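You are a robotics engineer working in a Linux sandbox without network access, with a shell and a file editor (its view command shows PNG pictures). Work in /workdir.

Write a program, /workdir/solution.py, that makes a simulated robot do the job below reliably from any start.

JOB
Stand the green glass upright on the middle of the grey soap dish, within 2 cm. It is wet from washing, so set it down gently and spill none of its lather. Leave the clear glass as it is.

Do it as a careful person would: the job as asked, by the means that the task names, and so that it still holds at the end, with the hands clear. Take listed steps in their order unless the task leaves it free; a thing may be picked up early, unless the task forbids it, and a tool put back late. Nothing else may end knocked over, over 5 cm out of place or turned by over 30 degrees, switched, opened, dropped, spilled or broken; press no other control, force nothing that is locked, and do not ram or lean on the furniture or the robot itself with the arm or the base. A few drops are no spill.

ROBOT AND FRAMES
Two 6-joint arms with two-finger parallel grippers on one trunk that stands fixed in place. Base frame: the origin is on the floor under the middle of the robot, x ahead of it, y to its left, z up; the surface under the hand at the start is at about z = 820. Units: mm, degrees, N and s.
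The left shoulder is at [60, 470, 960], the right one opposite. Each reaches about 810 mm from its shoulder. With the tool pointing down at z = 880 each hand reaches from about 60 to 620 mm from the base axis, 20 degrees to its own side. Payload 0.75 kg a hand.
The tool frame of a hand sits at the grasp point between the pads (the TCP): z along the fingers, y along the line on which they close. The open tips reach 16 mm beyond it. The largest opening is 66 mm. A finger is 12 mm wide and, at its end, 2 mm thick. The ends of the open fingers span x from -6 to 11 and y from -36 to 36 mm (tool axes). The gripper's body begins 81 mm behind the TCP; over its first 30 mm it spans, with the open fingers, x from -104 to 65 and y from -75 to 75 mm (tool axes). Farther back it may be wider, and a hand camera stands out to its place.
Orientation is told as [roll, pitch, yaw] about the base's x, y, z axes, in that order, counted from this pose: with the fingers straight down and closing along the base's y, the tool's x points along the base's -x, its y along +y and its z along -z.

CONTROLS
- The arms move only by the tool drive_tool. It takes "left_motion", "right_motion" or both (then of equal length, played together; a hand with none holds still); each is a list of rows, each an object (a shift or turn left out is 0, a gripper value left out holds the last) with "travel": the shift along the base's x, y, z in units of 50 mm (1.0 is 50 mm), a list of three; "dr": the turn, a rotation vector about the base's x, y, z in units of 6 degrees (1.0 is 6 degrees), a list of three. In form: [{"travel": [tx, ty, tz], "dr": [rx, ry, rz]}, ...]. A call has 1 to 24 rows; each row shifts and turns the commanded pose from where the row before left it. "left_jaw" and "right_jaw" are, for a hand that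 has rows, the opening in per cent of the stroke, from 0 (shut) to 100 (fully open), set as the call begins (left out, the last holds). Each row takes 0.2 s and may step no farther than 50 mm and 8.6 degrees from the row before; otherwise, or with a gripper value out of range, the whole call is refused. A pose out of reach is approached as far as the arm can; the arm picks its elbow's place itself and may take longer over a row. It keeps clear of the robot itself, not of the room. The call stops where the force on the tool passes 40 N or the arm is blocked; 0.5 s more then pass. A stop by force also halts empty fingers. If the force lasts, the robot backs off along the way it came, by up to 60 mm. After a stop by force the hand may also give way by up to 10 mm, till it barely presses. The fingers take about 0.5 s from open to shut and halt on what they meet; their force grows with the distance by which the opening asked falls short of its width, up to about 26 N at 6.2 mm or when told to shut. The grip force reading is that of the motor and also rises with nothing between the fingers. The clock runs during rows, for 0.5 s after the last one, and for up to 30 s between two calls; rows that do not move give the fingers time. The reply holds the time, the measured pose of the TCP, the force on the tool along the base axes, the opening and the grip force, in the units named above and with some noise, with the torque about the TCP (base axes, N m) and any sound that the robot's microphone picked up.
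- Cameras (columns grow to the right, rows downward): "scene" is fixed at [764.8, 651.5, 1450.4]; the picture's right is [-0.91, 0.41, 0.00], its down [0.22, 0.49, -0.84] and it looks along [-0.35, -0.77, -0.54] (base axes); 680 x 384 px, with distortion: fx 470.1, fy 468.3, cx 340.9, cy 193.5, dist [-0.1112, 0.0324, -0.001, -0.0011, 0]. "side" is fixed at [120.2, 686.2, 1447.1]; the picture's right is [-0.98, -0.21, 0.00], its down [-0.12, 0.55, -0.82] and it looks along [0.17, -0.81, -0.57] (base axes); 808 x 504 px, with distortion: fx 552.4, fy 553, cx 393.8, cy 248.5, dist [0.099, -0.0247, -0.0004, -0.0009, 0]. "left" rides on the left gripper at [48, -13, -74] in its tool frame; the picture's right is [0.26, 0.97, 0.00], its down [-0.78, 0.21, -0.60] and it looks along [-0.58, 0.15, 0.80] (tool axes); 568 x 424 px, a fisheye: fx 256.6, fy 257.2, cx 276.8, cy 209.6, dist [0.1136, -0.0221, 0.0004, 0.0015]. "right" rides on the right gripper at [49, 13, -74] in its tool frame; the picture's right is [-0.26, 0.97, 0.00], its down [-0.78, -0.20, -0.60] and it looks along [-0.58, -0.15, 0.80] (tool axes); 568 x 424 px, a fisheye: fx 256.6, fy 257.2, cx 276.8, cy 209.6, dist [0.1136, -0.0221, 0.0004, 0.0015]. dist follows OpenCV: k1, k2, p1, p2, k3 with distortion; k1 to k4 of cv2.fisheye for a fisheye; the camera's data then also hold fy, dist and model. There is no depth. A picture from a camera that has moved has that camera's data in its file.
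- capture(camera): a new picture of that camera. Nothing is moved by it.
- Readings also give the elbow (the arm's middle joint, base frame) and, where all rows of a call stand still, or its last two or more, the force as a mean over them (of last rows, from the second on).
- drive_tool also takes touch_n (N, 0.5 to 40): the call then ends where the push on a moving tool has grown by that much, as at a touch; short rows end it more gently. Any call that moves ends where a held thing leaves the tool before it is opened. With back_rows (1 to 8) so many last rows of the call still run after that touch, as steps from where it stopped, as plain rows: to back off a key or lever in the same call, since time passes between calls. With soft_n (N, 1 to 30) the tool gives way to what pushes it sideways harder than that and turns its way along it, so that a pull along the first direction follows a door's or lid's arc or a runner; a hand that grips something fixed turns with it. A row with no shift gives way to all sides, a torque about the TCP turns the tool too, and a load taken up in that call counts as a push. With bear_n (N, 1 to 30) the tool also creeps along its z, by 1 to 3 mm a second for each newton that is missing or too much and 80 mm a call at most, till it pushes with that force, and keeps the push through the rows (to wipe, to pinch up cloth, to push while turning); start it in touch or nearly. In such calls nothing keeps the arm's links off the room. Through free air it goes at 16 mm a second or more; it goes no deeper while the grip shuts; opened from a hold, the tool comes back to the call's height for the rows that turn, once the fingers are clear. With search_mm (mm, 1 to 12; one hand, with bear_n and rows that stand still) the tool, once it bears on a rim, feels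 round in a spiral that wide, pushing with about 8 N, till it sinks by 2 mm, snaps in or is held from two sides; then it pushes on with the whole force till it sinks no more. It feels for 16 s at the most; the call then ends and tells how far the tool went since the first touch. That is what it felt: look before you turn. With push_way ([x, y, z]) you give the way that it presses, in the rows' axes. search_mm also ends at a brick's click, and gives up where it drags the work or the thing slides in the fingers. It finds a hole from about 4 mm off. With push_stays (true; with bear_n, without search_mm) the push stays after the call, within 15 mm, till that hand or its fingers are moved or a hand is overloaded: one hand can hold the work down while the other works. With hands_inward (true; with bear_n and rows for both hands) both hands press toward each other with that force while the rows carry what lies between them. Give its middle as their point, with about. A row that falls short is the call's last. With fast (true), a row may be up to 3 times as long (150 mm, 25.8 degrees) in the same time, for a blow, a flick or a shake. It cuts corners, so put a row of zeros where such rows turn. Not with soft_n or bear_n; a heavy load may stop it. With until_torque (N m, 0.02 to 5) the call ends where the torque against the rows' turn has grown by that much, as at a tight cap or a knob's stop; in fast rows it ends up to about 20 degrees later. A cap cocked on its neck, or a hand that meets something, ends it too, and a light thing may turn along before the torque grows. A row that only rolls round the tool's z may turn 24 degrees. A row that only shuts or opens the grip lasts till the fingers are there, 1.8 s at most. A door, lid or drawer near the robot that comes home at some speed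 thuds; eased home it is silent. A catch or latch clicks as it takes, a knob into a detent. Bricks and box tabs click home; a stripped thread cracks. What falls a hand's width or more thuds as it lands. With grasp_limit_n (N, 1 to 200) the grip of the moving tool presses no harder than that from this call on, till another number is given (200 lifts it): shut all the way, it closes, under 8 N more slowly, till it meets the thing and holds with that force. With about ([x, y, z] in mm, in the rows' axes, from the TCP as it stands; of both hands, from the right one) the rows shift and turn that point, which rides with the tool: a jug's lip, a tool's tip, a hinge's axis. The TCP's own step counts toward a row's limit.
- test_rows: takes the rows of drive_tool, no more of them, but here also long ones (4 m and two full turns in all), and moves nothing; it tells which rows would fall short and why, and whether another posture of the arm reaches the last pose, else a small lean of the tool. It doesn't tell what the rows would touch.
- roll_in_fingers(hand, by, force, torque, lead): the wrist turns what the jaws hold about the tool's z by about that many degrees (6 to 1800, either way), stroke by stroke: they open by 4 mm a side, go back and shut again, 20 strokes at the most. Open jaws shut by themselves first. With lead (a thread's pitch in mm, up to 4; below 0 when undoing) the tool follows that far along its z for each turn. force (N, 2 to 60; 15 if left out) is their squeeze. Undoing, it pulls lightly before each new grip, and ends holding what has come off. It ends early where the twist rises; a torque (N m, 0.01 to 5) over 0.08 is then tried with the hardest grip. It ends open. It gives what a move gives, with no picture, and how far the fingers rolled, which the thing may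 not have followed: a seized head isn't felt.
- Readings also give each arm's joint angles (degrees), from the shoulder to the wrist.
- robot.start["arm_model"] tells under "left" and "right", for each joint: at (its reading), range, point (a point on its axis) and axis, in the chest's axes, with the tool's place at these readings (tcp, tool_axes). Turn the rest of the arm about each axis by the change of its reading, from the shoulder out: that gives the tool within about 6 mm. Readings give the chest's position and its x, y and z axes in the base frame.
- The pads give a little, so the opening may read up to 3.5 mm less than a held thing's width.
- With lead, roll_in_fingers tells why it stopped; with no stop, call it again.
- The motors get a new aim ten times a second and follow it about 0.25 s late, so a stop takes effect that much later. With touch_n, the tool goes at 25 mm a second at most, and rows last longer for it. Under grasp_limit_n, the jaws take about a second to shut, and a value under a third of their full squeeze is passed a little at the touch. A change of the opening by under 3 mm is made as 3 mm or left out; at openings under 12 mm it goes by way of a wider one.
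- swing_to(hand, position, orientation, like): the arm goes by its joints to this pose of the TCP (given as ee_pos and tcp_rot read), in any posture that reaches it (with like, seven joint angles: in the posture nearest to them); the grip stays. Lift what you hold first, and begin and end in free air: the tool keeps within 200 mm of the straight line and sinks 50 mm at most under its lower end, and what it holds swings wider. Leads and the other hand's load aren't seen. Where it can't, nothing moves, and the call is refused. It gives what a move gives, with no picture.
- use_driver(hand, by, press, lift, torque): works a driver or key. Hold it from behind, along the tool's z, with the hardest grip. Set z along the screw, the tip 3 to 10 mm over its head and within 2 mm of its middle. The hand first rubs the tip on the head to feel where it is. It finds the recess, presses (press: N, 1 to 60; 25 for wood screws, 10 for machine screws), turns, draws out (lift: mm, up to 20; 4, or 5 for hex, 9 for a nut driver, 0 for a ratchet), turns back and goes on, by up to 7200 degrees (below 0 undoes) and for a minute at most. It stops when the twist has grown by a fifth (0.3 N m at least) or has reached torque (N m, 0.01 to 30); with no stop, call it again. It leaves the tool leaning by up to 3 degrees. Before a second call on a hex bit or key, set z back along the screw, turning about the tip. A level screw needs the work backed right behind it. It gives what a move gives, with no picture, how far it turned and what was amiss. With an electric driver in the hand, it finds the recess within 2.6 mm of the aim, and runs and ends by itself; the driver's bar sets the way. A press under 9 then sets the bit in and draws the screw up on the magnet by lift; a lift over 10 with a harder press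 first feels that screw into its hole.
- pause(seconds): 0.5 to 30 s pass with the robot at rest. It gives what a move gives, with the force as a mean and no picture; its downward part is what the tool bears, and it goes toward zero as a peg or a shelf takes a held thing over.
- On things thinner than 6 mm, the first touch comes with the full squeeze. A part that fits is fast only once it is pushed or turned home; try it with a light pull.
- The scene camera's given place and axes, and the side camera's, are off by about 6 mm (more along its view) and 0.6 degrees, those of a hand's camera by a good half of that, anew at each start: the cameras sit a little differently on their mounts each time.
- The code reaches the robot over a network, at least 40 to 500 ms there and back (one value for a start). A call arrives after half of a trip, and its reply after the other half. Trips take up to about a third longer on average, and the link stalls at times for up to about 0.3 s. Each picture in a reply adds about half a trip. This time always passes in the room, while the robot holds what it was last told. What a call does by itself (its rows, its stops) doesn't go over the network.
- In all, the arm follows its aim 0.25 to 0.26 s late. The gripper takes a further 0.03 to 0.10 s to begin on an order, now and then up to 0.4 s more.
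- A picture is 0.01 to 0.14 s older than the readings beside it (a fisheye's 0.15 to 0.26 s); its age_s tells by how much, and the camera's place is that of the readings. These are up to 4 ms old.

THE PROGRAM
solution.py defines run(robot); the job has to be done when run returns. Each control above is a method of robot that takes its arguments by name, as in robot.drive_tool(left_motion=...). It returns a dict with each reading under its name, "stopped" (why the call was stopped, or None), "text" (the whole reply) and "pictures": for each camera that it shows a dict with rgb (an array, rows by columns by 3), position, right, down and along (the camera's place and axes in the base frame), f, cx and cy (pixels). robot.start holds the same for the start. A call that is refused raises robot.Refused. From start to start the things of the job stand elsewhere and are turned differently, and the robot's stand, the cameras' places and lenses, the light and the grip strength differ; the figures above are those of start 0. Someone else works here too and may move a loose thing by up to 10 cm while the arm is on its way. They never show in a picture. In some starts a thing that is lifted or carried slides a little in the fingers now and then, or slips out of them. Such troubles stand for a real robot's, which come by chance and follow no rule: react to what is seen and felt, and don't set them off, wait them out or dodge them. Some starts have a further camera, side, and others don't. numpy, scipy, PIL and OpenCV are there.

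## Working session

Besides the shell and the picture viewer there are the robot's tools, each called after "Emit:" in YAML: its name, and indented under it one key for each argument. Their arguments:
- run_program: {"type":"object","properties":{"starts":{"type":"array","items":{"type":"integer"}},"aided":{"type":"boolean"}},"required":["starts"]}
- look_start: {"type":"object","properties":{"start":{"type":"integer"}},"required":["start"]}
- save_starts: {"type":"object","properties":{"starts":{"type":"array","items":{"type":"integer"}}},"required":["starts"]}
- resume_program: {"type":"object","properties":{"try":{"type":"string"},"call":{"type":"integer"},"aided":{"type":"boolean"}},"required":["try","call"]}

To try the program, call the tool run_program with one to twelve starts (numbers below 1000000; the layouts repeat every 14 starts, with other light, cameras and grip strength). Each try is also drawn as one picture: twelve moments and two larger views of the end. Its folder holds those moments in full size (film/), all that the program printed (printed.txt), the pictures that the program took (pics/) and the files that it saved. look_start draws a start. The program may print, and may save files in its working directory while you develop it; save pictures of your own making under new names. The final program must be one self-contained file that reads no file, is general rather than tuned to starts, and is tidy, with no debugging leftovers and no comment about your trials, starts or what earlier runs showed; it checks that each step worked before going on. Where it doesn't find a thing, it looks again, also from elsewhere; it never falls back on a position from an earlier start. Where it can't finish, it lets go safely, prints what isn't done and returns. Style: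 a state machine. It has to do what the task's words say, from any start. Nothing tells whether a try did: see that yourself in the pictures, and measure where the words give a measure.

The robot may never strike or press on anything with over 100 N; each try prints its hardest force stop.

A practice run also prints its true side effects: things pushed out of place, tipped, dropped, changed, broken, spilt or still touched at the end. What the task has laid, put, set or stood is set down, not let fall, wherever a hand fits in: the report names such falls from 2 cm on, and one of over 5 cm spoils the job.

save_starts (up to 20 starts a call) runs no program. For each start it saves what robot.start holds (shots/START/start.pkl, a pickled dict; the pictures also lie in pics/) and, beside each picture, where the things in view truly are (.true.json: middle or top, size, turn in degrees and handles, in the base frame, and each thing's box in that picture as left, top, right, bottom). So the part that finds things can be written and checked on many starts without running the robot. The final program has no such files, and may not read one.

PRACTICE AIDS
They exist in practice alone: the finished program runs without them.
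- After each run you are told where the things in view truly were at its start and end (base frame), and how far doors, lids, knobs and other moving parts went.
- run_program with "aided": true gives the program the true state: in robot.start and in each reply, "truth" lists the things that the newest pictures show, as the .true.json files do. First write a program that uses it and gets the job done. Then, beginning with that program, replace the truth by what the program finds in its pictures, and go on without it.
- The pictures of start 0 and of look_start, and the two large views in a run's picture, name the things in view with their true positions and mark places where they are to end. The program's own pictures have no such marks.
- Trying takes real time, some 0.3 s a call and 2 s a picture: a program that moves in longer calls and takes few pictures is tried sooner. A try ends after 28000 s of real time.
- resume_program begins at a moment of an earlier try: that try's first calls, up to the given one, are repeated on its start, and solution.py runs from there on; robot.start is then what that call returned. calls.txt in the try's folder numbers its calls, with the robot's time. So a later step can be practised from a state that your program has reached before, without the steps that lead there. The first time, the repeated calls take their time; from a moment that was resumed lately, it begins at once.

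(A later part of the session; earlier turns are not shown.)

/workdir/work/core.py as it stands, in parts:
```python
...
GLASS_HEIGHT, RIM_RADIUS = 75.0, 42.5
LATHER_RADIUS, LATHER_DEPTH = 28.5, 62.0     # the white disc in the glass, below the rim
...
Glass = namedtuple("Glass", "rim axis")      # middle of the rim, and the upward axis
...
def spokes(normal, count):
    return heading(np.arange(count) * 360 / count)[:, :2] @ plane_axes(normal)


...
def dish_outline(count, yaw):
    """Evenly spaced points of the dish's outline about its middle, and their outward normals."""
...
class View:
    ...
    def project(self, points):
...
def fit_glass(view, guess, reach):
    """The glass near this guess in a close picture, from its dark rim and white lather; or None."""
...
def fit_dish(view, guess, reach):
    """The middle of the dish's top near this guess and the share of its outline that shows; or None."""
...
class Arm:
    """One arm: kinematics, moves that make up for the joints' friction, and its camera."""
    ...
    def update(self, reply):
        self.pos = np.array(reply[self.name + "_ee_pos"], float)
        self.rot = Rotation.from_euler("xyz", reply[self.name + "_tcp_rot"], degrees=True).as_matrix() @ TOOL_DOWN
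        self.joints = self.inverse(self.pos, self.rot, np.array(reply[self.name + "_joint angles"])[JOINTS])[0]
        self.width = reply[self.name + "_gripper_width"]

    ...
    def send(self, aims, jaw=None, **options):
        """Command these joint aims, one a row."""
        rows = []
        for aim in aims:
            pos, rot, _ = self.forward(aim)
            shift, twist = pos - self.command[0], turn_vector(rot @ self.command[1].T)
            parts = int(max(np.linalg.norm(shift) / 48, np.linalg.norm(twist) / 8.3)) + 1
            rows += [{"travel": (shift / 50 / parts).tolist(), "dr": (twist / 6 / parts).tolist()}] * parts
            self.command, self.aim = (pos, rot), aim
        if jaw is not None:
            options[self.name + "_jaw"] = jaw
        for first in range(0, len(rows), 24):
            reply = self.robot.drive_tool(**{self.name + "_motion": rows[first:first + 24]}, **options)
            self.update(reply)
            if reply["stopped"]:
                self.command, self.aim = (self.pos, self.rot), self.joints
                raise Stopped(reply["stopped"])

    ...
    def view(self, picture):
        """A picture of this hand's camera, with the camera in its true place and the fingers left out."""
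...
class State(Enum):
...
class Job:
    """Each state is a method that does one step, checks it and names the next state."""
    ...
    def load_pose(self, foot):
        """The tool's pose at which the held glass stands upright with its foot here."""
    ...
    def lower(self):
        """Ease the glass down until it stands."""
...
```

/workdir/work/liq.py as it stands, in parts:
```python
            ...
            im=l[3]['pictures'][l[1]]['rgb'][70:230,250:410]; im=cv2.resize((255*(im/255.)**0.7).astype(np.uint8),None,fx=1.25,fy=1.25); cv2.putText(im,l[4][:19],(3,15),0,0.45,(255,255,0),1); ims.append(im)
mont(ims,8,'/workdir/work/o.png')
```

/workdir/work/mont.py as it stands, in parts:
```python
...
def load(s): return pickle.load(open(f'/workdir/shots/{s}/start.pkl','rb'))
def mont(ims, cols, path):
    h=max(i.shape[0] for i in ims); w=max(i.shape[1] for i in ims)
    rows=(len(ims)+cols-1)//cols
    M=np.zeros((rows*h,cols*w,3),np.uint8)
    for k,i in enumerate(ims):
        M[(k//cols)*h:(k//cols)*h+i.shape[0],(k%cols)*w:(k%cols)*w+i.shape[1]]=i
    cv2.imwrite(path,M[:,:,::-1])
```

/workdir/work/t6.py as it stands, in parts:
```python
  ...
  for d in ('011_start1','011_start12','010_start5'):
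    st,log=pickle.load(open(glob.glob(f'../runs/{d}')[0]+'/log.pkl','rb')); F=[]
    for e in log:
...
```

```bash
        return places[np.argmax(100 * bare + room - 0.1 * flat_distance(places, places.mean(0)))]

    def carry_to(self, place):
        self.arm.move(*self.load_pose(at_height(place, COUNTER + CARRY_HEIGHT)), 90)
        if self.arm.width < 0.8:
            raise Stopped("the hand is empty")

    def carry(self):
        self.for_dish = self.reaches_dish(self.arm, self.tilt)
        if self.for_dish and self.nudge is not None:
            self.goal = at_height(self.glass.rim + self.nudge, COUNTER + DISH_FLOOR)
            return State.ALIGN
        if self.for_dish:
            return State.SIGHT
        self.goal = self.free_spot()
        self.carry_to(self.goal)
        self.check_load(self.arm.look())
        return State.ALIGN

    def sight(self):
        """Stop short of the dish, and measure it and the held glass in one picture."""
        arm = self.arm
        outward = unit(self.load_pose(self.dish)[1][:, 1] * [1, 1, 0]) * arm.side
        self.carry_to(self.dish - outward * SIGHT_DISTANCE)
        view = arm.look()
        self.check_load(view)
        view.hide_glass(Glass(arm.pos + arm.rot @ self.held.rim, arm.rot @ self.held.axis))
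        found = fit_dish(view, self.dish, 130)
        if found is None:
            if self.visits[State.SIGHT] % 3 and self.locate_dish(self.views()):
                return State.CARRY
            self.goal, self.for_dish = self.free_spot(), False
            return State.ALIGN
        moved = flat_distance(found[0], self.dish)
        self.dish = found[0]
        if moved > 40 or found[1] < 0.6 and moved > 8:
            return State.CARRY
        self.goal = at_height(self.dish, COUNTER + DISH_FLOOR)
        return State.ALIGN

    def align(self):
        self.carry_to(self.goal)
        self.arm.settle(*self.load_pose(at_height(self.goal, COUNTER + CARRY_HEIGHT)), 30)
        return State.LOWER

    def lower(self):
        """Ease the glass down until it stands."""
        arm = self.arm
        pos, rot = self.load_pose(self.goal)
        arm.move(pos + UP * 16, rot, 25)
        landed = arm.feel_down(45)
        if not landed or arm.pos[2] - pos[2] > 13 and self.visits[State.LOWER] < 6:
            arm.move(pos + UP * (COUNTER + CARRY_HEIGHT - self.goal[2]), rot, 30)
            self.nudge = None
            self.locate_dish(self.views())
            return State.CARRY
        return State.RELEASE

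    def release(self):
        arm = self.arm
        self.glass = Glass(arm.pos + arm.rot @ self.held.rim, UP)
        arm.send([arm.joints + arm.bias])
        arm.set_jaw(JAW_OPEN, 3)
        self.held = self.nudge = None
        arm.withdraw(LOOK_BACK)
        return State.VERIFY if self.for_dish else State.PLAN

    def verify(self):
        """From higher up, measure the standing glass against the dish."""
        arm = self.arm
        pos, rot = pinch_pose(arm, self.glass.rim, 0)
        for aside in (-10, 35):
            arm.travel(pos - rot[:, 2] * 170 - rot[:, 0] * aside, rot, 100)
            view = arm.look()
            seen = fit_glass(view, self.glass, 60)
            if seen is not None:
                view.hide_glass(seen)
                found = fit_dish(view, seen.rim, 130)
                if found is not None:
                    break
        else:
            return State.SEARCH
        self.glass, self.dish = seen, found[0]
        nudge = self.dish - (seen.rim - seen.axis * (GLASS_HEIGHT + DISH_FLOOR - DISH_HEIGHT))
        off, tilt = np.linalg.norm(nudge[:2]), np.linalg.norm(turn_between(seen.axis, UP))
        if tilt < 12 and off < (CENTRED if self.visits[State.VERIFY] < 4 else TOLERANCE - 3):
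            print(f"The green glass stands on the soap dish, {off:.0f} mm from its middle.")
            return State.FINISH
        self.nudge = nudge * [1, 1, 0] if off < 40 else None
        return State.PLAN

    # ---- ending, and trouble

    def recover(self):
        """After a stopped move: go on if the glass is still held, else get clear and look anew."""
        arm = self.arm
        if arm is None:
            return State.SEARCH
        if self.held is not None:
            arm.set_jaw(0, 2)
            if arm.width >= 0.8:
                self.check_load(arm.look())
                return State.CARRY
            self.glass = Glass(at_height(arm.pos + arm.rot @ self.held.rim, COUNTER + GLASS_HEIGHT), UP)
            self.held = self.nudge = None
            arm.withdraw(60)
            return State.PLAN
        if arm.pos[2] < COUNTER + 130:
            arm.withdraw(60)
        return State.SURVEY

    def give_up(self):
        print(f"Not done: the green glass isn't known to stand on the soap dish, as {self.trouble}.")
        if self.held is not None:
            self.goal, self.for_dish = self.free_spot(), False
            self.align()
            pos, rot = self.load_pose(self.goal)
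            self.arm.move(pos + UP * 16, rot, 25)
            self.arm.feel_down(45)
            self.release()
        return State.FINISH

    def finish(self):
        for arm in self.arms:
            if arm.pos[2] < COUNTER + 130:
                arm.withdraw(LOOK_BACK)
            self.park(arm)
        return State.END


def run(robot):
    Job(robot).run()
EOF
cat > t7.py <<'EOF'
from mont import *; import json,time,warnings; from core import *
class Fake:
    def __init__(s,st): s.start=st
for s in range(int(sys.argv[1]),60,int(sys.argv[2])):
    st=load(s); L={}
    for c in ('left','right','scene','side'):
        for t in json.load(open(f'../shots/{s}/pics/000_{c}.true.json'))['things']: L[t['name']+(str(int(t['size'][2])) if t['name']=='glass' else '')]=np.array(t['centre'])
    del st['pictures']['side']
    t0=time.time(); j=Job(Fake(st)); t1=time.time(); j.visits[State.SURVEY]=1; n=j.survey(); t2=time.time()
    V=j.views(); P=grid(np.arange(120,900,6.),np.arange(-760,760,6.),820); o=[]
    for sc,T in ((lambda v,p,_:glass_scores(v,p),L['glass75']),(lambda *a:dish_scores(*a)[0],L['soap dish'])):
        tot=0
        for v,e in V: q=np.maximum(sc(v,P,6.),0)**2; tot=tot+0.8*ndimage.maximum_filter(q,2*int(e/6)+1)+0.2*q
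        tot*=np.min([flat_distance(P,a.shoulder) for a in j.arms],0)<800
        d=flat_distance(P,T); o.append((round(tot[d<40].max(),2),round(tot[d>100].max(),2)))
    sp=j.free_spot(); k=np.argmin(flat_distance(j.spots[0],sp))
    print(s,n.name,(j.glass.rim-L['glass75'])[:2],(j.dish-L['soap dish'])[:2],np.array(o).ravel(),'spot',sp[:2],round(j.spots[1][k],2),int(flat_distance(sp,L['soap dish'])),'tilt',least_tilt(j.arms[1],L['glass75']+UP*38),np.round(j.arms[1].camera_shift,1),'%.1f %.1f'%(t1-t0,t2-t1))
EOF
python t7.py 0 1
```

```text
0 PLAN [8. 8.] [5. 0.] [1.72       0.28       1.63999999 0.75999999] spot [380.   0.] 1.0 209 tilt 0 [ 0.2  1.1 -3.3] 0.2 1.0
1 PLAN [ 4. 12.] [-2. 14.] [1.59       0.31       1.80999994 0.75      ] spot [400. -20.] 1.0 193 tilt 0 [-3.4  1.1  0.3] 0.1 1.2
2 PLAN [-2.  2.] [-6. -3.] [1.58       0.39       1.74000001 0.77999997] spot [320. -40.] 1.0 195 tilt 0 [1.7 2.5 0.9] 0.2 1.0
3 PLAN [ -2. -21.] [-4. -6.] [1.43       0.48       1.87       0.66000003] spot [380. -10.] 1.0 213 tilt 10 [ 1.2  4.9 -5.1] 0.1 1.1
4 PLAN [2. 9.] [-10.   5.] [1.6        0.49       2.04999995 0.97000003] spot [380. -20.] 1.0 199 tilt 0 [ 2.1 -1.1  4.8] 0.2 1.3
5 PLAN [-5.  4.] [0. 2.] [1.65       0.31       2.25999999 0.61000001] spot [400. -40.] 1.0 210 tilt 0 [ 1.8  3.3 -2.3] 0.1 1.1
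6 PLAN [ 6. -1.] [ 4. -1.] [1.11       0.25       1.80999994 0.68000001] spot [370. -40.] 1.0 205 tilt 40 [ 0.3  3.3 -2.1] 0.1 0.9
7 PLAN [ -2. -33.] [-3. -7.] [1.51       0.79       1.37       0.82999998] spot [380.   0.] 1.0 264 tilt 25 [-1.8  0.1 -0.4] 0.1 0.9
8 PLAN [ 5. -9.] [-3. -4.] [1.51       0.22       1.83000004 0.81999999] spot [380.   0.] 1.0 239 tilt 0 [-2.8 -0.   5.5] 0.1 0.9
9 PLAN [ 1. -7.] [ 2. -1.] [1.18       0.07       1.62       0.61000001] spot [390. -10.] 1.0 225 tilt 35 [0.3 2.7 3.1] 0.1 1.1
10 PLAN [-6. -5.] [4. 1.] [1.78       0.23       1.79999995 0.62      ] spot [380.   0.] 1.0 238 tilt 0 [ 0.6  2.5 -3.3] 0.1 1.3
11 PLAN [-17. -19.] [-11.  -7.] [1.5        0.28       1.86000001 0.85000002] spot [410. -30.] 1.0 205 tilt 25 [ 3.6  1.5 -5.1] 0.2 1.3
12 PLAN [-1.  1.] [-9. -4.] [1.32       0.59       1.58000004 0.73000002] spot [410. -20.] 1.0 204 tilt 0 [-3.3 -1.5  6.7] 0.1 1.0
13 PLAN [19.  1.] [5. 0.] [1.38       0.15       1.88999999 0.70999998] spot [380.   0.] 1.0 212 tilt 35 [ 5.5  3.4 -7.1] 0.1 1.1
14 PLAN [8. 2.] [-7.  0.] [1.62 0.45 1.75 0.69] spot [380.   0.] 1.0 209 tilt 0 [ 2.6 -0.6  1. ] 0.2 1.2
15 PLAN [4. 0.] [-8. -4.] [1.74       0.26       1.72000003 0.69999999] spot [390. -40.] 1.0 208 tilt 0 [ 2.3 -1.6 -4.6] 0.1 1.0
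16 PLAN [4. 8.] [ 6. -3.] [1.24       0.4        1.72000003 0.73000002] spot [320. -40.] 1.0 195 tilt 0 [-4.   1.  -0.2] 0.1 1.0
17 PLAN [-2.  9.] [2. 6.] [1.43       0.26       1.99000001 0.66000003] spot [380.   0.] 1.0 203 tilt 10 [ 5.9  5.2 -4.5] 0.1 1.1
18 PLAN [ 8. -9.] [ 14. -13.] [1.57       0.39       1.83000004 0.76999998] spot [390. -40.] 1.0 221 tilt 0 [-0.8  1.5  4.5] 0.1 1.1
19 PLAN [1. 4.] [0. 8.] [1.52       0.24       1.73000002 0.47999999] spot [390. -30.] 1.0 197 tilt 0 [-4.8  0.1  2.9] 0.1 0.9
20 PLAN [  0. -31.] [  4. -13.] [1.08       0.23       2.00999999 0.79000002] spot [340. -40.] 1.0 215 tilt 40 [-1.3  1.5  0. ] 0.1 0.9
21 PLAN [ 22. -15.] [ 9. -1.] [1.65       0.8        1.76999998 0.56999999] spot [380.   0.] 1.0 264 tilt 25 [-0.2 -3.4  4.5] 0.1 1.2
22 PLAN [ 5. -3.] [9. 2.] [1.6        0.28       1.97000003 0.64999998] spot [380.   0.] 1.0 239 tilt 0 [-6.   0.9 10.2] 0.1 1.0
23 PLAN [-5. 17.] [-4. 11.] [1.16       0.07       1.47000003 0.55000001] spot [380.   0.] 1.0 217 tilt 35 [ 2.  -0.8  2.7] 0.2 1.0
24 PLAN [ 0. 25.] [10. 19.] [1.54       0.23       1.75       0.63999999] spot [380.   0.] 1.0 238 tilt 0 [-4.4 -0.4  0.6] 0.1 1.1
25 PLAN [-17.  29.] [ 1. 11.] [1.41       0.26       1.79999995 0.95999998] spot [390. -30.] 1.0 196 tilt 25 [ 2.1  3.2 -4.2] 0.1 1.0
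26 PLAN [ 11. -17.] [  9. -10.] [1.61       0.79       2.07999992 0.74000001] spot [410. -40.] 1.0 221 tilt 0 [ 1.3 -1.8  6.7] 0.1 1.0
27 PLAN [1. 7.] [-1.  6.] [1.25       0.12       1.76999998 0.82999998] spot [380.   0.] 1.0 212 tilt 35 [ 3.7 -0.5 -0.5] 0.1 1.1
28 PLAN [ 26. -16.] [11. -6.] [1.51       0.34       1.76999998 0.58999997] spot [380. -10.] 1.0 218 tilt 0 [-2.8  0.7  4.6] 0.1 1.0
29 PLAN [-2.  6.] [-8. -4.] [1.73       0.36       1.91999996 0.63      ] spot [390. -40.] 1.0 208 tilt 0 [-1.8 -0.2  3.2] 0.1 1.0
30 PLAN [-2.  2.] [ 0. -9.] [1.42       0.55       1.85000002 0.83999997] spot [320. -40.] 0.97 195 tilt 0 [ 0.2  2.4 -3.4] 0.1 0.9
31 PLAN [  4. -15.] [2. 0.] [1.37       0.23       1.94000006 0.85000002] spot [390.   0.] 1.0 206 tilt 10 [ 1.8 -1.2  2.4] 0.1 1.0
32 PLAN [2. 3.] [-4. -1.] [1.68       0.35       2.         0.73000002] spot [400. -20.] 1.0 206 tilt 0 [ 1.3  0.7 -0.7] 0.1 0.8
33 PLAN [-11.  -8.] [-12.  -4.] [1.4        0.25       1.95000005 0.75999999] spot [390. -40.] 1.0 206 tilt 0 [-1.9 -4.4  4.8] 0.1 0.9
34 PLAN [ 0. 11.] [10. -1.] [1.14       0.29       1.78999996 0.74000001] spot [370. -40.] 1.0 205 tilt 40 [ 2.8  5.1 -4.1] 0.1 1.0
35 PLAN [10. -3.] [-3. -1.] [1.25       0.81       1.63       0.76999998] spot [380.   0.] 1.0 264 tilt 25 [0.  5.2 1.9] 0.1 0.9
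36 PLAN [5. 3.] [-3.  2.] [1.65 0.31 1.88 0.88] spot [380.   0.] 1.0 239 tilt 0 [-0.5  0.8 -0.4] 0.1 1.1
37 PLAN [-5. -7.] [-10.  -1.] [1.67       0.13       1.47000003 0.81999999] spot [380.   0.] 1.0 217 tilt 35 [-1.6  0.4 -0.2] 0.1 0.9
38 PLAN [ -6. -11.] [ 4. -5.] [1.82       0.2        1.63999999 0.61000001] spot [380.   0.] 1.0 238 tilt 0 [-3.8 -1.7  9.1] 0.1 1.0
39 PLAN [ 1. 11.] [13.  5.] [1.21       0.28       1.82000005 0.82999998] spot [390. -40.] 1.0 205 tilt 25 [-0.5 -2.   4.1] 0.1 1.0
40 PLAN [ -7. -11.] [-9. -4.] [1.54       0.38       1.73000002 0.67000002] spot [410. -20.] 1.0 204 tilt 0 [-2.4  1.8  0.9] 0.1 0.9
41 PLAN [7. 1.] [ 5. -6.] [1.33       0.13       1.84000003 0.58999997] spot [380.   0.] 1.0 212 tilt 35 [ 0.6  0.8 -3.5] 0.2 1.1
42 PLAN [-16.  -4.] [-13.  -6.] [1.4        0.28       1.69000006 0.75      ] spot [380.   0.] 1.0 209 tilt 0 [2.  1.3 1.6] 0.1 0.8
43 PLAN [10. -6.] [ -8. -10.] [1.03       0.34       1.69000006 0.83999997] spot [400. -40.] 1.0 211 tilt 0 [1.6 0.7 1.9] 0.1 0.9
44 PLAN [-8.  2.] [-6. -9.] [1.28       0.39       1.92999995 0.79000002] spot [320. -40.] 1.0 195 tilt 0 [ 0.7  4.5 -0.6] 0.1 0.8
45 PLAN [ -2. -21.] [  2. -12.] [1.53       0.24       1.84000003 0.61000001] spot [380. -20.] 1.0 223 tilt 10 [ 0.3 -1.1  2.9] 0.1 0.9
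46 PLAN [50.  9.] [-10.   5.] [0.98       0.79       2.         0.61000001] spot [380. -20.] 1.0 199 tilt 0 [4.1 0.5 0.7] 0.1 1.0
47 PLAN [ 1. -8.] [0. 8.] [1.59       0.19       1.61000001 0.57999998] spot [400. -30.] 1.0 200 tilt 0 [-2.8 -2.7  0.7] 0.1 0.9
48 PLAN [24. 17.] [28. 11.] [1.06       0.22       1.61000001 0.83999997] spot [370. -20.] 1.0 186 tilt 40 [-2.  -1.2  4.9] 0.1 1.0
49 PLAN [ 22. -15.] [15.  5.] [1.02       0.8        1.02999997 0.56999999] spot [380.   0.] 1.0 264 tilt 25 [ 3.8  1.7 -0.4] 0.1 0.9
50 PLAN [ 11. -27.] [  3. -16.] [1.63       0.2        1.65999997 0.63999999] spot [380.   0.] 1.0 239 tilt 0 [-0.1  1.7 -1.7] 0.1 1.0
51 PLAN [-11. -13.] [-16.  -1.] [1.49       0.14       1.63999999 0.85000002] spot [380.   0.] 1.0 217 tilt 35 [-4.7 -0.7 -2. ] 0.1 0.9
52 PLAN [-6.  1.] [10.  1.] [1.18       0.1        1.57000005 0.56999999] spot [380.   0.] 1.0 238 tilt 0 [-2.8 -3.3  1.9] 0.1 1.0
53 PLAN [ 1. 11.] [ 7. -1.] [1.33       0.45       2.55999994 0.56      ] spot [400. -40.] 1.0 209 tilt 25 [ 2.  -0.6  0.3] 0.1 0.9
54 PLAN [11.  1.] [  3. -10.] [1.76       0.32       1.64999998 0.67000002] spot [400. -40.] 1.0 216 tilt 0 [1.7 0.2 0.1] 0.1 1.0
55 PLAN [7. 1.] [-1.  6.] [1.45       0.24       1.76999998 0.75      ] spot [380.   0.] 1.0 212 tilt 35 [-1.2 -2.1 -5.3] 0.2 1.1
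56 PLAN [ -4. -16.] [-13. -12.] [1.73       0.61       1.78999996 0.81999999] spot [390.   0.] 1.0 213 tilt 0 [ 0.2 -0.8  0.7] 0.1 1.0
57 PLAN [4. 0.] [4. 2.] [1.75       0.33       1.95000005 0.66000003] spot [380. -40.] 1.0 204 tilt 0 [-2.6 -3.5  4.9] 0.1 1.1
58 PLAN [ 4. -4.] [ 6. -3.] [1.46       0.25       1.74000001 0.52999997] spot [320. -40.] 1.0 195 tilt 0 [-4.  -1.5  3.8] 0.1 1.0
59 PLAN [ -2. -15.] [-4. -6.] [1.38       0.21       2.22000003 1.08000004] spot [370. -10.] 1.0 212 tilt 10 [-4.8  0.8  2.2] 0.1 1.0
```

```bash
cd /workdir/work; cat > dev.py <<'EOF'


# ---- development trace
import pickle
class _Proxy:
    def __init__(s, robot): s.r=robot; s.start=robot.start; s.Refused=robot.Refused; s.log=[]; s.t=0; s.truth={}; s.out=open('trace.txt','w')
    def note(s,*a): print('%6.1f'%s.t,*a,file=s.out,flush=True)
    def __getattr__(s,name):
        def call(**kw):
            r=getattr(s.r,name)(**kw); s.log.append((name,kw,r)); s.t=r.get('time_s',s.t)
            if name=='capture':
                o=''
                for t in r.get('truth',[]):
                    if t['name']=='glass' and t['size'][2]==75: o+=f" TRUE glass {t['centre']} tilt {t['tilt']}"
                    if t['name']=='soap dish': o+=f" TRUE dish {t['centre']}"
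                s.note('  cap',len(s.log),kw['camera'],o)
            elif r.get('stopped'): s.note('  STOP',r['stopped'],'|',r['text'][:300])
            return r
        return call
def run(robot):
    P=_Proxy(robot); np.set_printoptions(precision=1,suppress=True); G=globals()
    def wrap(name):
        f=getattr(Job,name)
        def g(self):
            a=self.arm; P.note(name.upper(),*((a.name,a.pos,'w',a.width,'tilt',self.tilt,'elbow %.0f'%a.joints[2]) if a else ()))
            if name in('align','lower'): P.note('   goal',self.goal,'held',self.held.rim,np.degrees(self.held.axis),'off',self.load_pose(self.goal)[0]-a.pos)
            if name=='release' and self.goal is not None: P.note('   off',a.pos-self.load_pose(self.goal)[0])
            if name=='lift': P.note('   held',self.held.rim,np.degrees(self.held.axis))
            return f(self)
        setattr(Job,name,g)
    if not G.get('_w'):
        for s in State:
            if s is not State.END: wrap(s.name.lower())
    fg,fd=fit_glass,fit_dish
    def g1(view,guess,reach):
        r=fg(view,guess,reach); P.log.append(('fit_glass',(view.eye,np.packbits(view.hidden),guess,reach),r and tuple(r)))
        P.log[-1]=('fit_glass',(view.eye,np.packbits(view.hidden),tuple(guess),reach),r and tuple(r))
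        P.note('   glass',*(('mid',r.rim-38*r.axis,'axis',np.degrees(r.axis[:2]),'d',r.rim-guess.rim) if r else ('NONE',))); return r
    def g2(view,guess,reach):
        r=fd(view,guess,reach); P.log.append(('fit_dish',(view.eye,np.packbits(view.hidden),guess,reach),r))
        P.note('   dish',*((r[0],'share %.2f'%r[1]) if r else ('NONE',))); return r
    G['fit_glass'],G['fit_dish']=g1,g2
    try: Job(P).run()
    finally:
        P.note('END'); pickle.dump((robot.start,P.log),open('log.pkl','wb')); G['fit_glass'],G['fit_dish']=fg,fd
EOF
cat > build.sh <<'EOF'
cd /workdir; cat work/core.py work/dev.py > solution.py; python -c "import solution"
EOF
sh build.sh
```

```text
(no output)
```

Emit:
run_program:
  starts: [1]
  aided: true

```text
start 1: the program ran to its end; ended at 344 s after 298 calls; force stops 0; side effects: none; picture: runs/014_start1/film.png
truly, at the start (base frame, mm): glass middle [686.0, -400.0, 857.0], turned 21.0 degrees; soap dish middle [320.0, 156.0, 832.0], turned 82.0 degrees; microfibre cloth middle [534.0, -427.0, 827.0], its own corners [[467.0, -348.0, 821.0], [465.0, -361.0, 823.0], [461.0, -359.0, 827.0], [472.0, -351.0, 831.0]], 27% lying open; white lid middle [585.0, 445.0, 1030.0], turned -60.0 degrees; water bottle middle [585.0, 445.0, 926.0], turned -60.0 degrees
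truly, at the end (base frame, mm): glass middle [381.0, -18.0, 857.0], turned 56.0 degrees; soap dish middle [312.0, 160.0, 832.0], turned 80.0 degrees; white lid middle [585.0, 445.0, 1030.0], turned -60.0 degrees; water bottle middle [585.0, 445.0, 926.0], turned -60.0 degrees; microfibre cloth middle [534.0, -427.0, 827.0], its own corners [[467.0, -348.0, 821.0], [465.0, -361.0, 823.0], [461.0, -359.0, 827.0], [472.0, -351.0, 831.0]], 27% lying open; dish soap pump middle [673.0, 499.0, 991.0], slid to -0.0 (shut 0.0, open 15.0); top right drawer middle [431.0, 420.0, 664.0], slid to 0.0 (shut 0.0, open 380.0); notice card middle [477.0, -620.0, 820.0], turned -90.0 degrees
truly, parts that move: dish soap pump slides from 0 (shut) to 15 (open) mm: -0 at the start, -0 to -0 on the way, -0 at the end; top right drawer slides from 0 (shut) to 380 (open) mm: 0 at the start, 0 to 0 on the way, 0 at the end; foam soap pump slides from 0 (shut) to 15 (open) mm: -0 at the start, -0 to -0 on the way, -0 at the end; socket lid turns from 0 (shut) to 100 (open) degrees: -0 at the start, -0 to -0 on the way, -0 at the end; tap lever turns from 0 (shut) to 25 (open) degrees: -0 at the start, -0 to -0 on the way, -0 at the end; temperature lever turns from -45 (shut) to 45 (open) degrees: -3 at the start, -3 to -3 on the way, -3 at the end; drain stopper turns from 0 (shut) to 90 (open) degrees: 90 at the start, 90 to 90 on the way, 90 at the end
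Not done: the green glass isn't known to stand on the soap dish, as the step ALIGN failed again and again.
```

```bash
cd /workdir/runs/014_start1; head -100 trace.txt | cut -c1-170
```

```text
   0.0 SURVEY
   0.0 PLAN
   3.5 APPROACH right [ 350.4 -229.  1068.8] w 66.0 tilt 0 elbow 84
   6.2   cap 3 right  TRUE glass [686.0, -400.0, 857.0] tilt 0 TRUE dish [320.0, 156.0, 832.0]
   6.2    glass mid [ 691.8 -410.7  850.9] axis [-1.5  0.7] d [  0.8 -10.2  -6.1]
   6.2 STRADDLE right [ 629.4 -408.2  945.5] w 36.0 tilt 0 elbow 55
   9.6   cap 7 right  TRUE glass [686.0, -400.0, 857.0] tilt 0 TRUE dish [320.0, 156.0, 832.0]
   9.6    glass mid [ 685.7 -398.9  854.3] axis [-1.1  1.5] d [-5.8 12.2  3.4]
  11.7   cap 11 right  TRUE glass [686.0, -400.0, 857.0] tilt 0 TRUE dish [320.0, 156.0, 832.0]
  11.7    glass mid [ 685.5 -400.   857.2] axis [-1.2  1. ] d [-0.3 -1.4  2.8]
  14.2 GRIP right [ 649.5 -406.7  873.1] w 36.0 tilt 0 elbow 58
  17.5 LIFT right [ 647.8 -406.7  872.1] w 2.8 tilt 0 elbow 58
  17.5    held [  3.6  39.9 -13.1] [  1.2  12.3 -55.9]
  19.5   cap 18 right  TRUE glass [684.0, -401.0, 896.0] tilt 3 TRUE dish [320.0, 156.0, 832.0]
  19.5    glass NONE
  19.5 ALIGN right [ 646.3 -406.8  909.6] w 2.8 tilt 0 elbow 54
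  19.5    goal [ 684.7 -399.3  820.1] held [  3.6  39.9 -13.1] [  1.2  12.3 -55.9] off [  3.2   0.1 -36.5]
  21.2 LOWER right [ 650.1 -407.6  914.2] w 2.8 tilt 0 elbow 53
  21.2    goal [ 684.7 -399.3  820.1] held [  3.6  39.9 -13.1] [  1.2  12.3 -55.9] off [ -0.6   0.9 -41.1]
  27.8 RELEASE right [ 651.8 -407.8  869.7] w 2.8 tilt 0 elbow 59
  27.8    off [ 2.3 -1.1 -3.4]
  32.1 PLAN right [ 631.5 -414.4  959.1] w 36.8 tilt 0 elbow 58
  32.1 APPROACH right [ 631.5 -414.4  959.1] w 36.8 tilt 0 elbow 58
  33.1   cap 31 right  TRUE glass [693.0, -402.0, 857.0] tilt 0 TRUE dish [320.0, 156.0, 832.0]
  33.1    glass mid [ 692.9 -403.1  854.2] axis [-1.2  1.3] d [ 5.4 -1.4 -0.3]
  33.1 STRADDLE right [ 628.8 -411.4  956.4] w 36.8 tilt 0 elbow 56
  36.7   cap 35 right  TRUE glass [693.0, -402.0, 857.0] tilt 0 TRUE dish [320.0, 156.0, 832.0]
  36.7    glass mid [ 692.6 -401.3  854.4] axis [-1.4  1.4] d [-0.4  1.8  0.2]
  39.5 GRIP right [ 654.6 -409.2  864.8] w 36.8 tilt 0 elbow 55
  42.6 LIFT right [ 653.3 -410.7  861.4] w 3.2 tilt 0 elbow 56
  42.6    held [  4.8  43.  -18.6] [  1.5  11.4 -56.1]
  44.8   cap 42 right  TRUE glass [686.0, -404.0, 892.0] tilt 4 TRUE dish [320.0, 156.0, 832.0]
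  44.8    glass mid [ 684.  -403.9  891.8] axis [-0.9 -1.5] d [-4.9 -3.3  4.5]
  44.8 CARRY right [ 650.6 -410.4  898.5] w 3.2 tilt 0 elbow 51
  51.1   cap 46 right  TRUE glass [394.0, -40.0, 901.0] tilt 5 TRUE dish [320.0, 156.0, 832.0]
  51.1    glass mid [392.6 -38.2 899.9] axis [ 0.5 -2.8] d [ 1.9  0.9 -6.2]
  51.1 ALIGN right [373.5 -68.5 912.1] w 2.8 tilt 0 elbow 84
  51.1    goal [390. -40. 820.] held [  1.3  39.2 -17.5] [ -3.9  10.7 -56.2] off [ -1.   -2.1 -42.4]
  54.4 LOWER right [372.2 -73.  910.4] w 2.8 tilt 0 elbow 84
  54.4    goal [390. -40. 820.] held [  1.3  39.2 -17.5] [ -3.9  10.7 -56.2] off [  0.3   2.4 -40.7]
  60.7 RELEASE right [373.5 -67.7 868.4] w 2.8 tilt 0 elbow 88
  60.7    off [ 1.   2.9 -1.3]
  65.0 PLAN right [355.4 -78.2 958. ] w 36.8 tilt 0 elbow 86
  67.6 APPROACH left [ 305.2  308.6 1067.8] w 66.0 tilt 0 elbow 103
  70.2   cap 62 left  TRUE glass [396.0, -38.0, 857.0] tilt 0 TRUE dish [320.0, 156.0, 832.0]
  70.2    glass mid [392.4 -48.7 853.2] axis [1.  3.1] d [ 1.2 -7.9 -3.3]
  70.2 STRADDLE left [354.7  14.6 944.4] w 36.0 tilt 0 elbow 68
  73.8   cap 66 left  TRUE glass [396.0, -38.0, 857.0] tilt 0 TRUE dish [320.0, 156.0, 832.0]
  73.8    glass mid [395.3 -36.  857.4] axis [3.5 0.8] d [ 4.5 11.1  4.2]
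  76.9   cap 71 left  TRUE glass [396.0, -38.0, 857.0] tilt 0 TRUE dish [320.0, 156.0, 832.0]
  76.9    glass mid [396.6 -37.  858.9] axis [2.1 2.1] d [ 0.4 -0.   1.5]
  78.8 GRIP left [378.8  -2.4 872.8] w 36.0 tilt 0 elbow 67
  82.0 LIFT left [379.6  -3.2 875.1] w 4.0 tilt 0 elbow 66
  82.0    held [  2.3 -42.6 -15. ] [ -2.9 -12.1 -55.9]
  84.0   cap 77 left  TRUE glass [397.0, -38.0, 898.0] tilt 1 TRUE dish [320.0, 156.0, 832.0]
  84.0    glass mid [396.6 -35.3 900.2] axis [1.2 3.4] d [-2.1  2.9 -0.3]
  84.0 CARRY left [380.3  -2.6 914.5] w 4.0 tilt 0 elbow 62
  84.0 SIGHT left [380.3  -2.6 914.5] w 4.0 tilt 0 elbow 62
  85.9   cap 80 left  TRUE glass [397.0, 57.0, 902.0] tilt 2 TRUE dish [320.0, 156.0, 832.0]
  85.9    glass mid [396.4  59.5 903.3] axis [0.8 3.8] d [0.  0.1 0.2]
  85.9    dish [312.7 154.8 842.2] share 0.66
  85.9 ALIGN left [376.9  90.3 917.2] w 4.0 tilt 0 elbow 88
  85.9    goal [312.7 154.8 829. ] held [  2.4 -39.1 -15.6] [ -3.1 -10.5 -56.2] off [-85.   94.8 -37.1]
  90.1 LOWER left [292.5 185.  912.2] w 2.8 tilt 0 elbow 119
  90.1    goal [312.7 154.8 829. ] held [  2.4 -39.1 -15.6] [ -3.1 -10.5 -56.2] off [ -0.6   0.1 -32.1]
 100.9   cap 94 scene  TRUE glass [309.0, 156.0, 922.0] tilt 5 TRUE dish [319.0, 156.0, 832.0]
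 100.9   cap 95 right  TRUE glass [309.0, 156.0, 922.0] tilt 5 TRUE dish [319.0, 156.0, 832.0]
 100.9   cap 96 left  TRUE glass [309.0, 156.0, 922.0] tilt 5 TRUE dish [319.0, 156.0, 832.0]
 100.9   cap 97 side  TRUE glass [309.0, 156.0, 922.0] tilt 5 TRUE dish [319.0, 156.0, 832.0]
 100.9 CARRY left [292.7 184.7 915.6] w 2.8 tilt 0 elbow 120
 100.9 SIGHT left [292.7 184.7 915.6] w 2.8 tilt 0 elbow 120
 103.6   cap 99 left  TRUE glass [384.0, 48.0, 908.0] tilt 4 TRUE dish [319.0, 156.0, 832.0]
 103.6    glass NONE
 103.6    dish [312.8 152.  839.8] share 0.65
 103.6 ALIGN left [367.5  77.  904. ] w 2.8 tilt 0 elbow 87
 103.6    goal [312.8 152.  829. ] held [  2.4 -39.1 -15.6] [ -3.1 -10.5 -56.2] off [-75.3 105.5 -23.9]
 107.8 LOWER left [293.2 183.1 913.1] w 2.8 tilt 0 elbow 119
 107.8    goal [312.8 152.  829. ] held [  2.4 -39.1 -15.6] [ -3.1 -10.5 -56.2] off [ -1.   -0.7 -33. ]
 116.3 RELEASE left [291.6 179.2 859. ] w 2.8 tilt 0 elbow 124
 116.3    off [ -0.6  -3.2 -21.1]
 120.6 VERIFY left [282.3 194.4 955. ] w 36.8 tilt 0 elbow 120
 121.9   cap 116 left  TRUE glass [306.0, 151.0, 867.0] tilt 0 TRUE dish [311.0, 161.0, 832.0]
 121.9    glass mid [297.9 147.1 869.7] axis [0.9 2.5] d [-12.2  -2.   24.2]
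 121.9    dish [301.4 157.4 844.9] share 0.53
 121.9 PLAN left [ 257.2  202.8 1025.8] w 65.6 tilt 0 elbow 112
 121.9 APPROACH left [ 257.2  202.8 1025.8] w 65.6 tilt 0 elbow 112
 123.2   cap 120 left  TRUE glass [306.0, 151.0, 867.0] tilt 0 TRUE dish [311.0, 161.0, 832.0]
 123.2    glass mid [303.1 149.5 857.1] axis [1.4 2.1] d [  5.5   2.1 -12.7]
 123.2 STRADDLE left [266.5 198.4 969.3] w 38.4 tilt 0 elbow 118
 126.7   cap 124 left  TRUE glass [306.0, 151.0, 867.0] tilt 0 TRUE dish [311.0, 161.0, 832.0]
 126.7    glass mid [305.2 154.6 863.7] axis [ 3.9 -0.7] d [3.8 3.3 6.6]
 129.4   cap 129 left  TRUE glass [306.0, 151.0, 867.0] tilt 0 TRUE dish [311.0, 161.0, 832.0]
 129.4    glass mid [307.9 151.2 867.6] axis [0.9 2.1] d [ 0.7 -1.6  3.9]
 130.5 GRIP left [287.3 182.8 882.1] w 35.2 tilt 0 elbow 123
 133.7 LIFT left [287.2 182.4 883.1] w 2.8 tilt 0 elbow 123
 133.7    held [  1.7 -41.3 -14.5] [ -2.2 -11.9 -56. ]
 135.5   cap 134 left  TRUE glass [307.0, 150.0, 898.0] tilt 3 TRUE dish [311.0, 161.0, 832.0]
 135.5    glass mid [303.4 155.6 902.4] axis [0.9 1. ] d [-4.9  3.7  5.5]
 135.5 CARRY left [287.6 182.8 911.5] w 2.8 tilt 0 elbow 120
 135.5 ALIGN left [287.6 182.8 911.5] w 2.8 tilt 0 elbow 120
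```

```bash
cd /workdir/work; cat > rep.py <<'EOF'
"""replay the fits of a run with the current core; usage: rep.py RUN [all|none|dish|n,n,..] [scale]"""
import sys,glob,pickle,time; sys.path.insert(0,'/workdir/work')
import core; from core import *; from mont import mont
np.set_printoptions(precision=1,suppress=True)
def fits(run):
    st,log=pickle.load(open(glob.glob(f'/workdir/runs/{run}*')[0]+'/log.pkl','rb'))
    class F: start=st
    arms={h:Arm(F,h) for h in('left','right')}
    for i,e in enumerate(log):
        if e[0]=='capture': pic=list(e[2]['pictures'].values())[0]; k=i+1; tr=e[2].get('truth',[]); h=e[1]['camera']
        if e[0]=='drive_tool':
            for a in arms.values(): a.update(e[2])
        if e[0].startswith('fit_'):
            v=arms[h].view(pic)
            if e[0]=='fit_dish': v.hidden|=np.unpackbits(e[1][1])[:v.hidden.size].reshape(v.hidden.shape)
            yield k,e[0],v,e[1][2],e[1][3],e[2],tr,arms[h]
def dots(im,v,P,col,r=1):
    for u in v.project(P): cv2.circle(im,(int(round(u[0])),int(round(u[1]))),r,col,-1)
def draw(v,kind,res,guess):
    im=(255*(v.rgb/255.)**0.7).astype(np.uint8); im[cv2.Canny(v.hidden*255,50,100)>0]=(0,160,255)
    if kind=='fit_glass':
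        dots(im,v,guess[0]+spokes(guess[1],24)*RIM_RADIUS,(255,255,0))
        if res: dots(im,v,res.rim+spokes(res.axis,40)*RIM_RADIUS,(255,0,0)); dots(im,v,res.rim-res.axis*LATHER_DEPTH+spokes(res.axis,24)*LATHER_RADIUS,(255,0,255))
    elif res: dots(im,v,res[0][None],(255,0,0),3); dots(im,v,res[0]+dish_outline(48,res[2])[0],(255,0,0)) if len(res)>2 else 0
    return im
if __name__=='__main__':
    sel=sys.argv[2]; sc=float(sys.argv[3]) if len(sys.argv)>3 else 0.7; ims=[]
    for run in sys.argv[1].split(','):
      for k,kind,v,guess,reach,old,tr,arm in fits(run):
        if not(sel=='all' or sel=='none' and old is None or sel=='dish' and kind=='fit_dish' or str(k) in sel.split(',')): continue
        res=fit_glass(v,Glass(*guess),reach) if kind=='fit_glass' else fit_dish(v,guess,reach)
        im=cv2.resize(draw(v,kind,res,guess),None,fx=sc,fy=sc,interpolation=cv2.INTER_AREA); cv2.putText(im,f'{run[:3]} {k}',(3,15),0,0.5,(255,255,0),1); ims.append(im)
    mont(ims[:16],max(1,int(1700/ims[0].shape[1])),'/workdir/work/o.png'); print(len(ims))
EOF
python rep.py 014 3,7,18,42,77,80,99,116 0.98
```

```text
11
```

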